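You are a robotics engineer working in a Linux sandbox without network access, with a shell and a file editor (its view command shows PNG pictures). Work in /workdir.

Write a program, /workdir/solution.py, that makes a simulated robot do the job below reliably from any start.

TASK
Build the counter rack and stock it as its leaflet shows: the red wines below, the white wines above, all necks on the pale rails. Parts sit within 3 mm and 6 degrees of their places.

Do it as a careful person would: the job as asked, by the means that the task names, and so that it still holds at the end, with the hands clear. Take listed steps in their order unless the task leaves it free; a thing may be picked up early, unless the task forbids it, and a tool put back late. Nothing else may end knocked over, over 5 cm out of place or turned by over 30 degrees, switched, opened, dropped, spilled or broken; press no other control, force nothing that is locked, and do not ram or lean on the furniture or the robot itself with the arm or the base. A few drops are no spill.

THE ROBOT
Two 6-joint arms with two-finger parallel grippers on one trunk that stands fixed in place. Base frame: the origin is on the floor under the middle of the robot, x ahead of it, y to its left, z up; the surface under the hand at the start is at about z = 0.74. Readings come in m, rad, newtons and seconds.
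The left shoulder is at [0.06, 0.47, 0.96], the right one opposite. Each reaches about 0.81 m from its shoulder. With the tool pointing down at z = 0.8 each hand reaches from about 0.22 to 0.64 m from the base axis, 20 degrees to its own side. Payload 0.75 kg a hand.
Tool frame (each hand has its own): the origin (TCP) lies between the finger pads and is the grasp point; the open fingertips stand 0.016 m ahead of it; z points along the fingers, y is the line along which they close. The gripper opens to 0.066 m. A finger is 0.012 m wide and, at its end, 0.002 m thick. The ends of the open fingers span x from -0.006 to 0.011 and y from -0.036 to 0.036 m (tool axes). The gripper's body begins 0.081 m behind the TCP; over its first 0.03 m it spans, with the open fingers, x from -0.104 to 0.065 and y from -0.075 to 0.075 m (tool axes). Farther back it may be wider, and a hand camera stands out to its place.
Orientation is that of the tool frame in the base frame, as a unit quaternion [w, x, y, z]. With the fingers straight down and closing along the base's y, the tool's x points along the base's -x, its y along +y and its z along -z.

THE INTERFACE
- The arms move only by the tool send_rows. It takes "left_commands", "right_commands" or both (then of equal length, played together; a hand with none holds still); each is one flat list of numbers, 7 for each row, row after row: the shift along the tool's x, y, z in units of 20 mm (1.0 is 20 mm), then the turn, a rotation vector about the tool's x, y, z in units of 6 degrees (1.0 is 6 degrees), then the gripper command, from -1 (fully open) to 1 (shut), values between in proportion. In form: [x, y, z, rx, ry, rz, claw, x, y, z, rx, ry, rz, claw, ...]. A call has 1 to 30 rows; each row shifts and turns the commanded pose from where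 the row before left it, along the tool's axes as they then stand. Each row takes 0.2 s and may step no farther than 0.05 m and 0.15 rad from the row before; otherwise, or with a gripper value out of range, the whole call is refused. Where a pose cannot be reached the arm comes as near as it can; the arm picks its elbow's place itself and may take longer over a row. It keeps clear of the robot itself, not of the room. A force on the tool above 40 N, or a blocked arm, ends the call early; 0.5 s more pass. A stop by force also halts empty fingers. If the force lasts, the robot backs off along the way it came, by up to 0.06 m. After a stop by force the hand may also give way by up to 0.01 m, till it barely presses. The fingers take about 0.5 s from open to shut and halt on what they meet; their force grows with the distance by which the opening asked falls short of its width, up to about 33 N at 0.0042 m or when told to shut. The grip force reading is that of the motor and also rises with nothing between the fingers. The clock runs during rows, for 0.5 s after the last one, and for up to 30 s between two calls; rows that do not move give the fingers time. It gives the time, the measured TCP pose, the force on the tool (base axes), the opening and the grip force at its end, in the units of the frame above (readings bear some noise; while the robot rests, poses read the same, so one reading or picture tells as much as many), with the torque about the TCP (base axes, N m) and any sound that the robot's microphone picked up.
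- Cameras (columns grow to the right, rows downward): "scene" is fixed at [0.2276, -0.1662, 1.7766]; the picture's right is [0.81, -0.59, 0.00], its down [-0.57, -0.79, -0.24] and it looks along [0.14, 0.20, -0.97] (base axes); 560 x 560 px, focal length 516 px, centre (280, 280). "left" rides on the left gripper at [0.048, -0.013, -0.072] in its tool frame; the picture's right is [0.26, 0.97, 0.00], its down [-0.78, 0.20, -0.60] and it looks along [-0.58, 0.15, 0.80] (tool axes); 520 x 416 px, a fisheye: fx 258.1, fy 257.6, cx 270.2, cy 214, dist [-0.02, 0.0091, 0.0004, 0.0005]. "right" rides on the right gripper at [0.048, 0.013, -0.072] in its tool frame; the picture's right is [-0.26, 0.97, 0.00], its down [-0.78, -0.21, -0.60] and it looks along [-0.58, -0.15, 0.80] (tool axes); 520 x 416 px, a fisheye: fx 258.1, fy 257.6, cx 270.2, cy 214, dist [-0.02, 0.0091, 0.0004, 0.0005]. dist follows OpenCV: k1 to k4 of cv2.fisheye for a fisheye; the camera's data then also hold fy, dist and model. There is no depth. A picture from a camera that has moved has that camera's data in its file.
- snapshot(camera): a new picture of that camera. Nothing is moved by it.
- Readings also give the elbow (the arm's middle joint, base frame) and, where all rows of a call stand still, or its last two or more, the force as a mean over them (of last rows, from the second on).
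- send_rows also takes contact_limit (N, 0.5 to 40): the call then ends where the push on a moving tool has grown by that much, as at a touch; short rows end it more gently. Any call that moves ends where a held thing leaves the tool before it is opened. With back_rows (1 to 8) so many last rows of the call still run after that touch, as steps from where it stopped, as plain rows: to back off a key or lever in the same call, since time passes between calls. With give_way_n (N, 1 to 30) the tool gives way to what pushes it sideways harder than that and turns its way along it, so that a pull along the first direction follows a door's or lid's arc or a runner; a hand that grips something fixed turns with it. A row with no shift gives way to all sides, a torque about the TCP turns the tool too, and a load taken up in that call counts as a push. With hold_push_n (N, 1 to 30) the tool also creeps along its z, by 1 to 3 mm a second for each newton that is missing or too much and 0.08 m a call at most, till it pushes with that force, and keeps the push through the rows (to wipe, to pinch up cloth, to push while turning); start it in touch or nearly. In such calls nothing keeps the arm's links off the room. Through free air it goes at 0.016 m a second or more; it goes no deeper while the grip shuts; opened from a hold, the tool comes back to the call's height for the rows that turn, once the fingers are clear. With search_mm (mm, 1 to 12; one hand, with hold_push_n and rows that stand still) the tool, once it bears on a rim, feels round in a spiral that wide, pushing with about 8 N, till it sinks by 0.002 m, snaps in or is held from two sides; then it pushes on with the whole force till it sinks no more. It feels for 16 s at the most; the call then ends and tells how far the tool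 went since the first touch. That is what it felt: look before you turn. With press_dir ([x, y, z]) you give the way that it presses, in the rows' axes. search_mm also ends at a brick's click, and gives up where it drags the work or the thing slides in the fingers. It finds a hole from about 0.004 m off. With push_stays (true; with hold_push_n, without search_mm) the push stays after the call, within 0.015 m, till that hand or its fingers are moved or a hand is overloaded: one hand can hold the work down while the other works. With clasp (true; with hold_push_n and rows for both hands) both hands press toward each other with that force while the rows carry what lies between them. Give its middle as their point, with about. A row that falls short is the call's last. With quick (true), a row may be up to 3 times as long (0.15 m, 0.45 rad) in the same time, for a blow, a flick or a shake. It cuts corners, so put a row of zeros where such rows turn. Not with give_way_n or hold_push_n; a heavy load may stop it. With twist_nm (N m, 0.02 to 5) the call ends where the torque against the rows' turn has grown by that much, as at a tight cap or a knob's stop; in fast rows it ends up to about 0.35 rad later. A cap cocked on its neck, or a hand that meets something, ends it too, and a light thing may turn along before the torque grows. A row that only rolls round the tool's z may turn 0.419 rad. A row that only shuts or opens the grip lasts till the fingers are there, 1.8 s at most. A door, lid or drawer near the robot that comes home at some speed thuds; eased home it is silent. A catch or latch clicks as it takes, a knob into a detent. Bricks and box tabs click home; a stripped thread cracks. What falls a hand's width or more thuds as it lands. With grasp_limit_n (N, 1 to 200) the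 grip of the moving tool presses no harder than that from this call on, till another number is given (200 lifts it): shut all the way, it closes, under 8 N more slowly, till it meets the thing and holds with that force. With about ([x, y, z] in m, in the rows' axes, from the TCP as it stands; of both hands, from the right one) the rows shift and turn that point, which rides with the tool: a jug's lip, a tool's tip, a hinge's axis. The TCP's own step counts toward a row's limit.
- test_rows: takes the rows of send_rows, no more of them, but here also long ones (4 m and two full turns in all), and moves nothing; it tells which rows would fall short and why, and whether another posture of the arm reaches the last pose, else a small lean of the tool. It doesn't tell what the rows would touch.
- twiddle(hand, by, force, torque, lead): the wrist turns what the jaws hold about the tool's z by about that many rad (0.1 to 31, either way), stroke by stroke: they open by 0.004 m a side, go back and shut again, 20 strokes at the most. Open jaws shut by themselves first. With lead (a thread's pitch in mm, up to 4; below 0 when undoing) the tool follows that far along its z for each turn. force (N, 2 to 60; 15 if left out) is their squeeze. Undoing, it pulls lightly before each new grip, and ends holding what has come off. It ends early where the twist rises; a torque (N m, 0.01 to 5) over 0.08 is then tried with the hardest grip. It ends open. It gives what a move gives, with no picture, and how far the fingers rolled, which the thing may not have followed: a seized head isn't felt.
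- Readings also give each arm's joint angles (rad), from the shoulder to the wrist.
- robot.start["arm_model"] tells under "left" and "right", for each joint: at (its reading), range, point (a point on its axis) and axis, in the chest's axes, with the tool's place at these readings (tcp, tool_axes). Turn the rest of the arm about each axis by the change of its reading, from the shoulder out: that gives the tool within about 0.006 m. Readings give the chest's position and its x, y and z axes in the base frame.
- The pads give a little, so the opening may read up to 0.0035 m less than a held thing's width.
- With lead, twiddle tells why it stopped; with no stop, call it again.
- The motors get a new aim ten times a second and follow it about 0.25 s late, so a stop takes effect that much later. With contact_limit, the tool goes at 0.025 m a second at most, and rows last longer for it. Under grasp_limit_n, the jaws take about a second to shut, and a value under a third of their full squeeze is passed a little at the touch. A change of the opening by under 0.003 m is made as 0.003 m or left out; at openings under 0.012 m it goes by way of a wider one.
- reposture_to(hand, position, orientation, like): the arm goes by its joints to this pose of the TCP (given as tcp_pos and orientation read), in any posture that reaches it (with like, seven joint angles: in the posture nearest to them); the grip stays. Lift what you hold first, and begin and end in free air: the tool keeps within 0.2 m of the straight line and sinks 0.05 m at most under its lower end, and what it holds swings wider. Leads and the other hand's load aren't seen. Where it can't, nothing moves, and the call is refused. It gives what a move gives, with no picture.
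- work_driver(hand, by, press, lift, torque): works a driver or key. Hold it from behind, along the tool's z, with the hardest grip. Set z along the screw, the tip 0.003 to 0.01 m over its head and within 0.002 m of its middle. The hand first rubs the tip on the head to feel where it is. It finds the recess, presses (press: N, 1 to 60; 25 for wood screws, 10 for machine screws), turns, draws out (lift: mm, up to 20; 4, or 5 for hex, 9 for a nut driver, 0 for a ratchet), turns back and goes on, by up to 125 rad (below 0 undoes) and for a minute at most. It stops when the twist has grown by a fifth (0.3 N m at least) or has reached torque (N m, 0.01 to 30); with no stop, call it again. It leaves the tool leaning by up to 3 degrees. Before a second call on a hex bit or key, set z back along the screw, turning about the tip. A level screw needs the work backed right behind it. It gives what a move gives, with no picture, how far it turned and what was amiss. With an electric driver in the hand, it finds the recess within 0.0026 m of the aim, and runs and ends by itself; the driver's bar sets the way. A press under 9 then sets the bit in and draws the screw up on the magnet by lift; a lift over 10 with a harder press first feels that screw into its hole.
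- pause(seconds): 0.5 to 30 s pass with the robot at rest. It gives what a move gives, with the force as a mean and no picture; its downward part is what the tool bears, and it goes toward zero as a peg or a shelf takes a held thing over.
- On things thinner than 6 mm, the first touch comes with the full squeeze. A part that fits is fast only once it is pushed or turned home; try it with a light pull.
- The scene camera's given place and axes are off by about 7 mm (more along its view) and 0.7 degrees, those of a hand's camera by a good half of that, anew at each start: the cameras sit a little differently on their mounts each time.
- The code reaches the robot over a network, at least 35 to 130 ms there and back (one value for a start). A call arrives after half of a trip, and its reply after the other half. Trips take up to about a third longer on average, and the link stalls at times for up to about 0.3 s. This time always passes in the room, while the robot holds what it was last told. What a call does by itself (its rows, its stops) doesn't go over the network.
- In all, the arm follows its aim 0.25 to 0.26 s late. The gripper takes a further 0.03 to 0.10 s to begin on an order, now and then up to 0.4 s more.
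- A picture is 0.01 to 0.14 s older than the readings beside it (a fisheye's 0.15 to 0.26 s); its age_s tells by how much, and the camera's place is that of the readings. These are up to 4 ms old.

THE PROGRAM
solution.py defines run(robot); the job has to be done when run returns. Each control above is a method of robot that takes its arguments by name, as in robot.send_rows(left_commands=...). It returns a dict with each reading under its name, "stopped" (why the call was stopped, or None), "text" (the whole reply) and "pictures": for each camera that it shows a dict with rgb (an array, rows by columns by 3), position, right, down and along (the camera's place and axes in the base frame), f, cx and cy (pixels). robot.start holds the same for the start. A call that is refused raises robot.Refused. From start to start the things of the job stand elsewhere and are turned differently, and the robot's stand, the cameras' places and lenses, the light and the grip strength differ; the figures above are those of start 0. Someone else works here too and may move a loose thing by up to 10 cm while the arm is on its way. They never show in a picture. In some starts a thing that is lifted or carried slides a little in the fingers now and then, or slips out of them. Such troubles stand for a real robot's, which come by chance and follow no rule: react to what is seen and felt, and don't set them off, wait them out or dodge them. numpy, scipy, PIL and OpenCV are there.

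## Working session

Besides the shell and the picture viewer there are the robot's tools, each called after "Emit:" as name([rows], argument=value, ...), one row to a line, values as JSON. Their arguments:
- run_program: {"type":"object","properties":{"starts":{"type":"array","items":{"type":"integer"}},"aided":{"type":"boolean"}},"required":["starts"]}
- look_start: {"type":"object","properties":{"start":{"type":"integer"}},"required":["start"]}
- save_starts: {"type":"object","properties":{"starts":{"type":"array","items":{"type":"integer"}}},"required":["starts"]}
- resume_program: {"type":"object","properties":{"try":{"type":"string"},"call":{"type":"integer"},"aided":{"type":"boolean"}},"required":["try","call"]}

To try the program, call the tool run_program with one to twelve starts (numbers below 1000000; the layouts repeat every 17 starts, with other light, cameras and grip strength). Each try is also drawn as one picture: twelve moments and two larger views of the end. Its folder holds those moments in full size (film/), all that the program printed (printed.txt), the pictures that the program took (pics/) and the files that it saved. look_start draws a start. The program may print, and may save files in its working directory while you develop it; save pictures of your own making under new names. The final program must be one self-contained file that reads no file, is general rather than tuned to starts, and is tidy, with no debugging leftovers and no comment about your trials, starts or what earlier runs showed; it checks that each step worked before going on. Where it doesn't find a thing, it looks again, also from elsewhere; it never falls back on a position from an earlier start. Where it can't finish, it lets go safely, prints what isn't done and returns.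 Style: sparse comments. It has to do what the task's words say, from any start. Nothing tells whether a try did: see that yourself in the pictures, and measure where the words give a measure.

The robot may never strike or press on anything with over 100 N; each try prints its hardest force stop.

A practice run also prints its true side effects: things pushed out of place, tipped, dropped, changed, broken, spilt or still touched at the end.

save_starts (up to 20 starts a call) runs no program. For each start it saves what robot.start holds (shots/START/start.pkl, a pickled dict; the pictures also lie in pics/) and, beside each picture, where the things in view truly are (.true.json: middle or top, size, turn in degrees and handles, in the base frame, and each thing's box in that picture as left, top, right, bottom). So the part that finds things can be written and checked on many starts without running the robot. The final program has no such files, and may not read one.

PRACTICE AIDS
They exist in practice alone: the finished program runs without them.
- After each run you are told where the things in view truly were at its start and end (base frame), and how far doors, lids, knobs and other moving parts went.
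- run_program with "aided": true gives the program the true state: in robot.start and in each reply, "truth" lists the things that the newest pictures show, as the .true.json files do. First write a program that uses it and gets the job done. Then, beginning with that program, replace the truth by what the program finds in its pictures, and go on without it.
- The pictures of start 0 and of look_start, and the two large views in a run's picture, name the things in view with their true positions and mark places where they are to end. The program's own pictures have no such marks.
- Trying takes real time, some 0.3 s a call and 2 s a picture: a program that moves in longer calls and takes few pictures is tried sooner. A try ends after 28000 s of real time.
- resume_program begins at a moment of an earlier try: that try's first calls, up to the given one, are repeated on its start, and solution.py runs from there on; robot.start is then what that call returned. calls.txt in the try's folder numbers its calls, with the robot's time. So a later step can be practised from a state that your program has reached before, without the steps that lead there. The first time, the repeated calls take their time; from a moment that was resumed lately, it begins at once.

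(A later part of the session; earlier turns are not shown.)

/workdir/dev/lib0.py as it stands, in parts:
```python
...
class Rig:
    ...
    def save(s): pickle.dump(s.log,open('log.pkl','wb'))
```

View /workdir/dev/ends053.png

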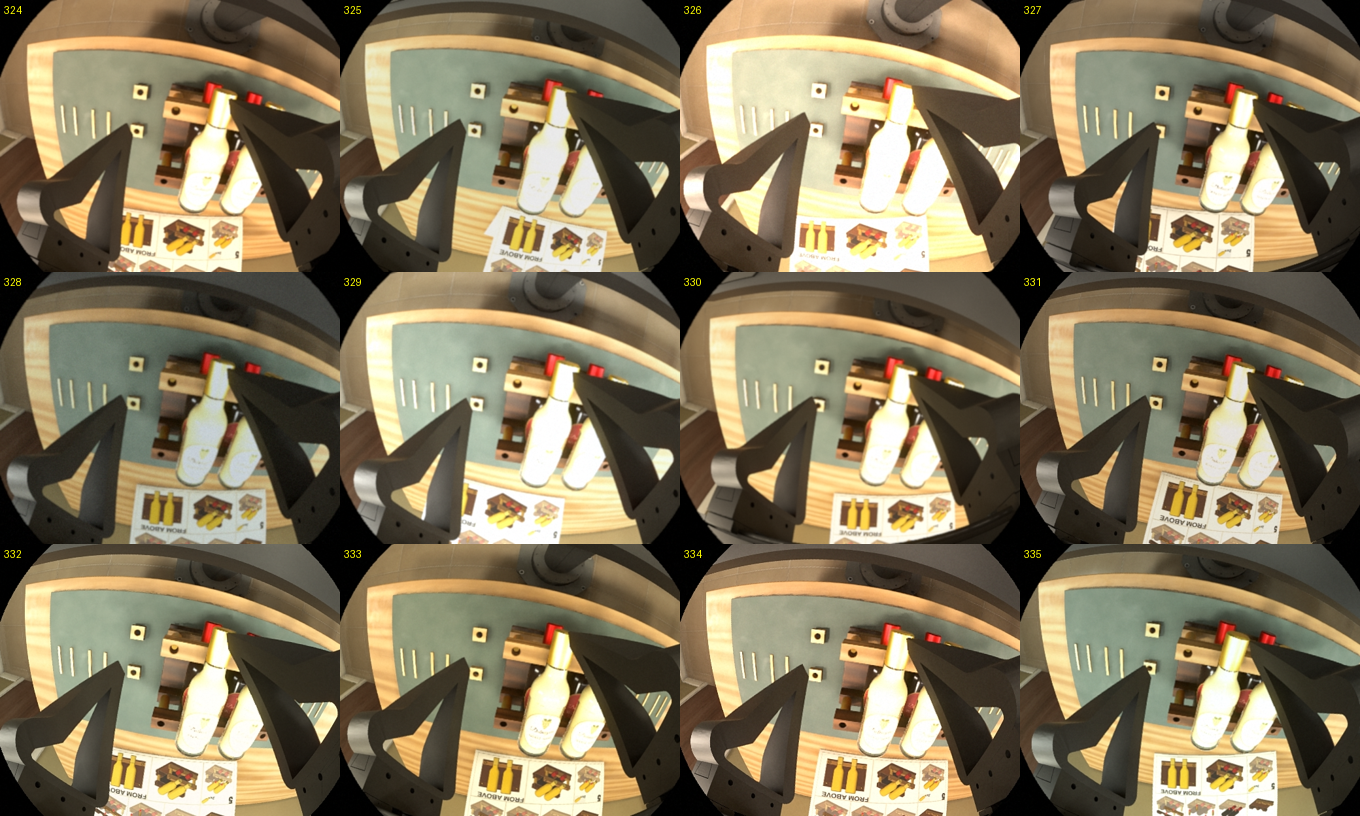

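View /workdir/runs/053_start335/film.png

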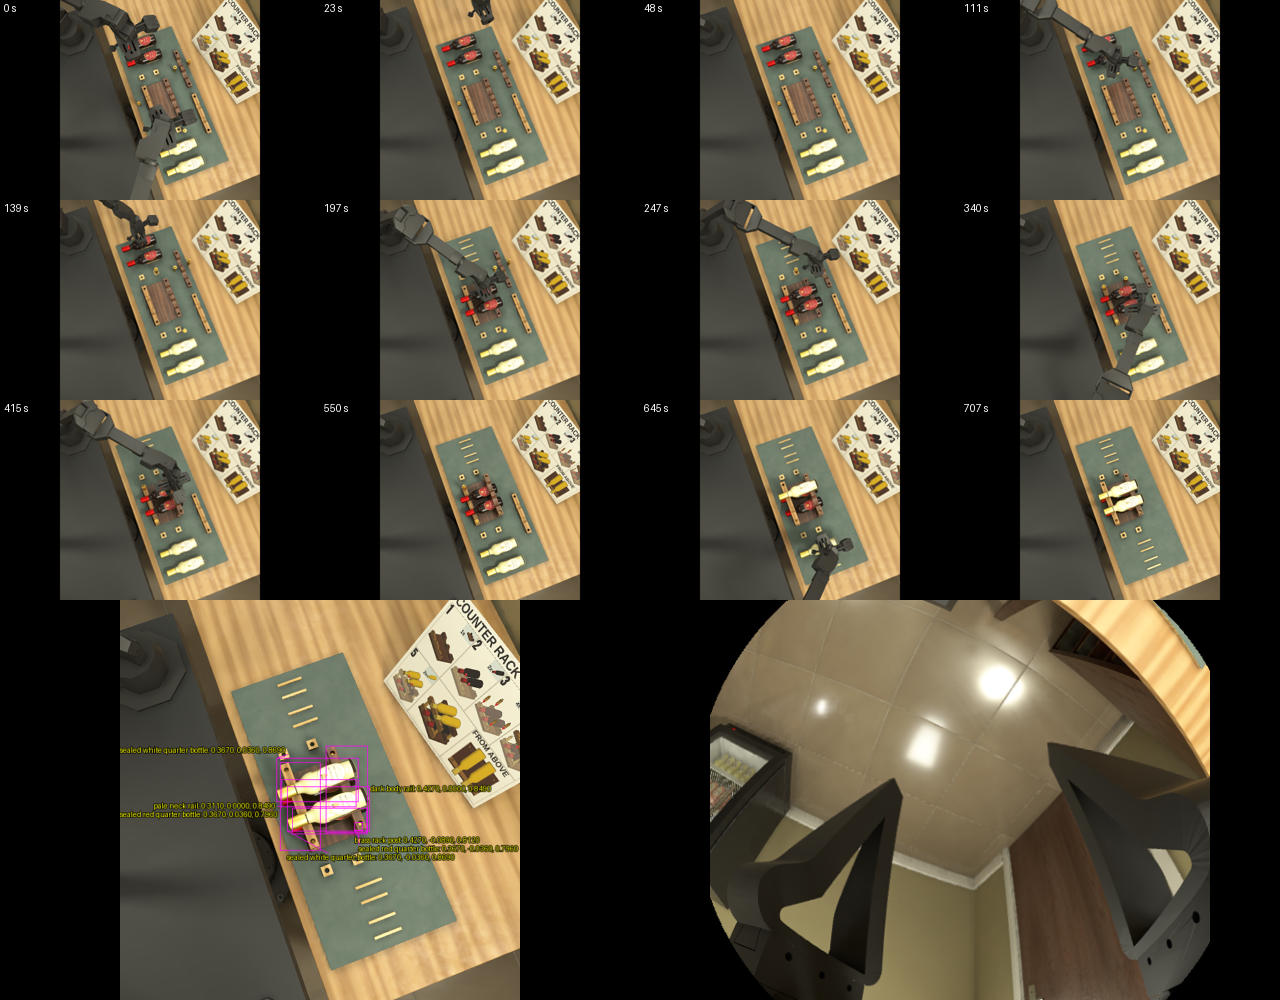

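```bash
cd /workdir; python - <<'E'
import glob,os
from PIL import Image, ImageDraw
fs=sorted(glob.glob('runs/053_start335/pics/*.png'))
sc=[i for i,f in enumerate(fs) if 'scene' in f]
print([os.path.basename(fs[i]) for i in sc])
i=sc[-2]
pick=fs[i-11:i-8]+[fs[i-3]]
W=Image.new('RGB',(4*340,272))
for k,f in enumerate(pick):
    im=Image.open(f).convert('RGB').resize((340,272)); ImageDraw.Draw(im).text((4,4),os.path.basename(f),fill='yellow'); W.paste(im,(k*340,0))
W.save('dev/slip335.png')
E
grep -n "#" solution.py | grep -v -- "-----" | cut -c1-150; cmp solution.py dev/final_053.py && echo final
```

```text
['000_scene.png', '001_scene.png', '008_scene.png', '033_scene.png', '335_scene.png', '483_scene.png', '604_scene.png']
129:PALE_NOTCH, DARK_NOTCH = (14.7 * MM, 19.7 * MM), (26.6 * MM, 20 * MM)  # radius, height of the centre
135:                  (40, 13.9), (44, 13.4), (52.4, 12.8)]) * MM  # height and radius
141:PLATFORM = (0.2, 0.835)  # front and top of the robot's own stand
371:# The leaflet's steps.
384:# Cuts through a finger: z, x from and to, y from and to (counted from the pad's end).
572:                # Edges that pass close behind a held thing would be taken for its own outline.
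1090:# The bright kind first; then ways to rest: turn, height of the middle, steps of place and of yaw, range of yaw.
1282:# Where a hand looks from: x and y (to its own side) from the board's middle, its turn and its tilt.
1286:PLAIN_SIGHT = 105  # edge samples that it takes to tell that the base has moved
1482:            # A part that someone has moved must not drag the camera along.
1615:EASY, HARD, CRAMPED = 5, 14, 20  # costs of a move
1636:    # A post that lies against something is taken by a pin, or with the very tips.
1647:    # So is a bottle that lies against another one.
1654:    # The higher points are for a rail that lies against the board's edge.
1712:        # Fingers that come at a slant to a rail have to open wider.
1782:# The points of a part that have to meet their marks.
1787:CATCH = 1.7 * MM  # how far off a pin still finds its hole
1788:RESTING = 0.7 * MM  # a part that is seen no higher than this rests
1789:LOOSE = 2.2  # a pin seen farther off than so many tolerances lies against its hole's wall
1929:SLID = 2.8 * MM  # a bottle that is seen farther off along its axis is laid anew
1930:FAR = 0.62  # a rail that is nearer to the shoulder than this gains nothing by being drawn in
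1932:PATIENCE = 5  # times that the same trouble may come without progress
2028:            # A pull across the rail would tip it over.
2207:            # The rails shut the reds in, so a look is due before them.
final
```

View /workdir/dev/slip335.png

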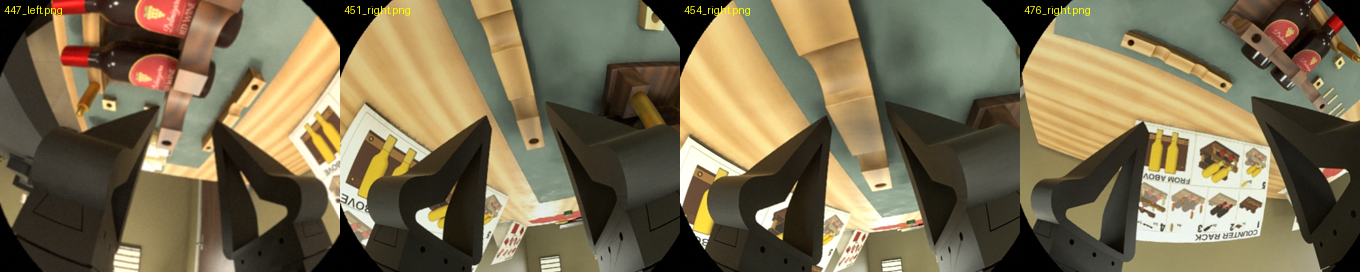

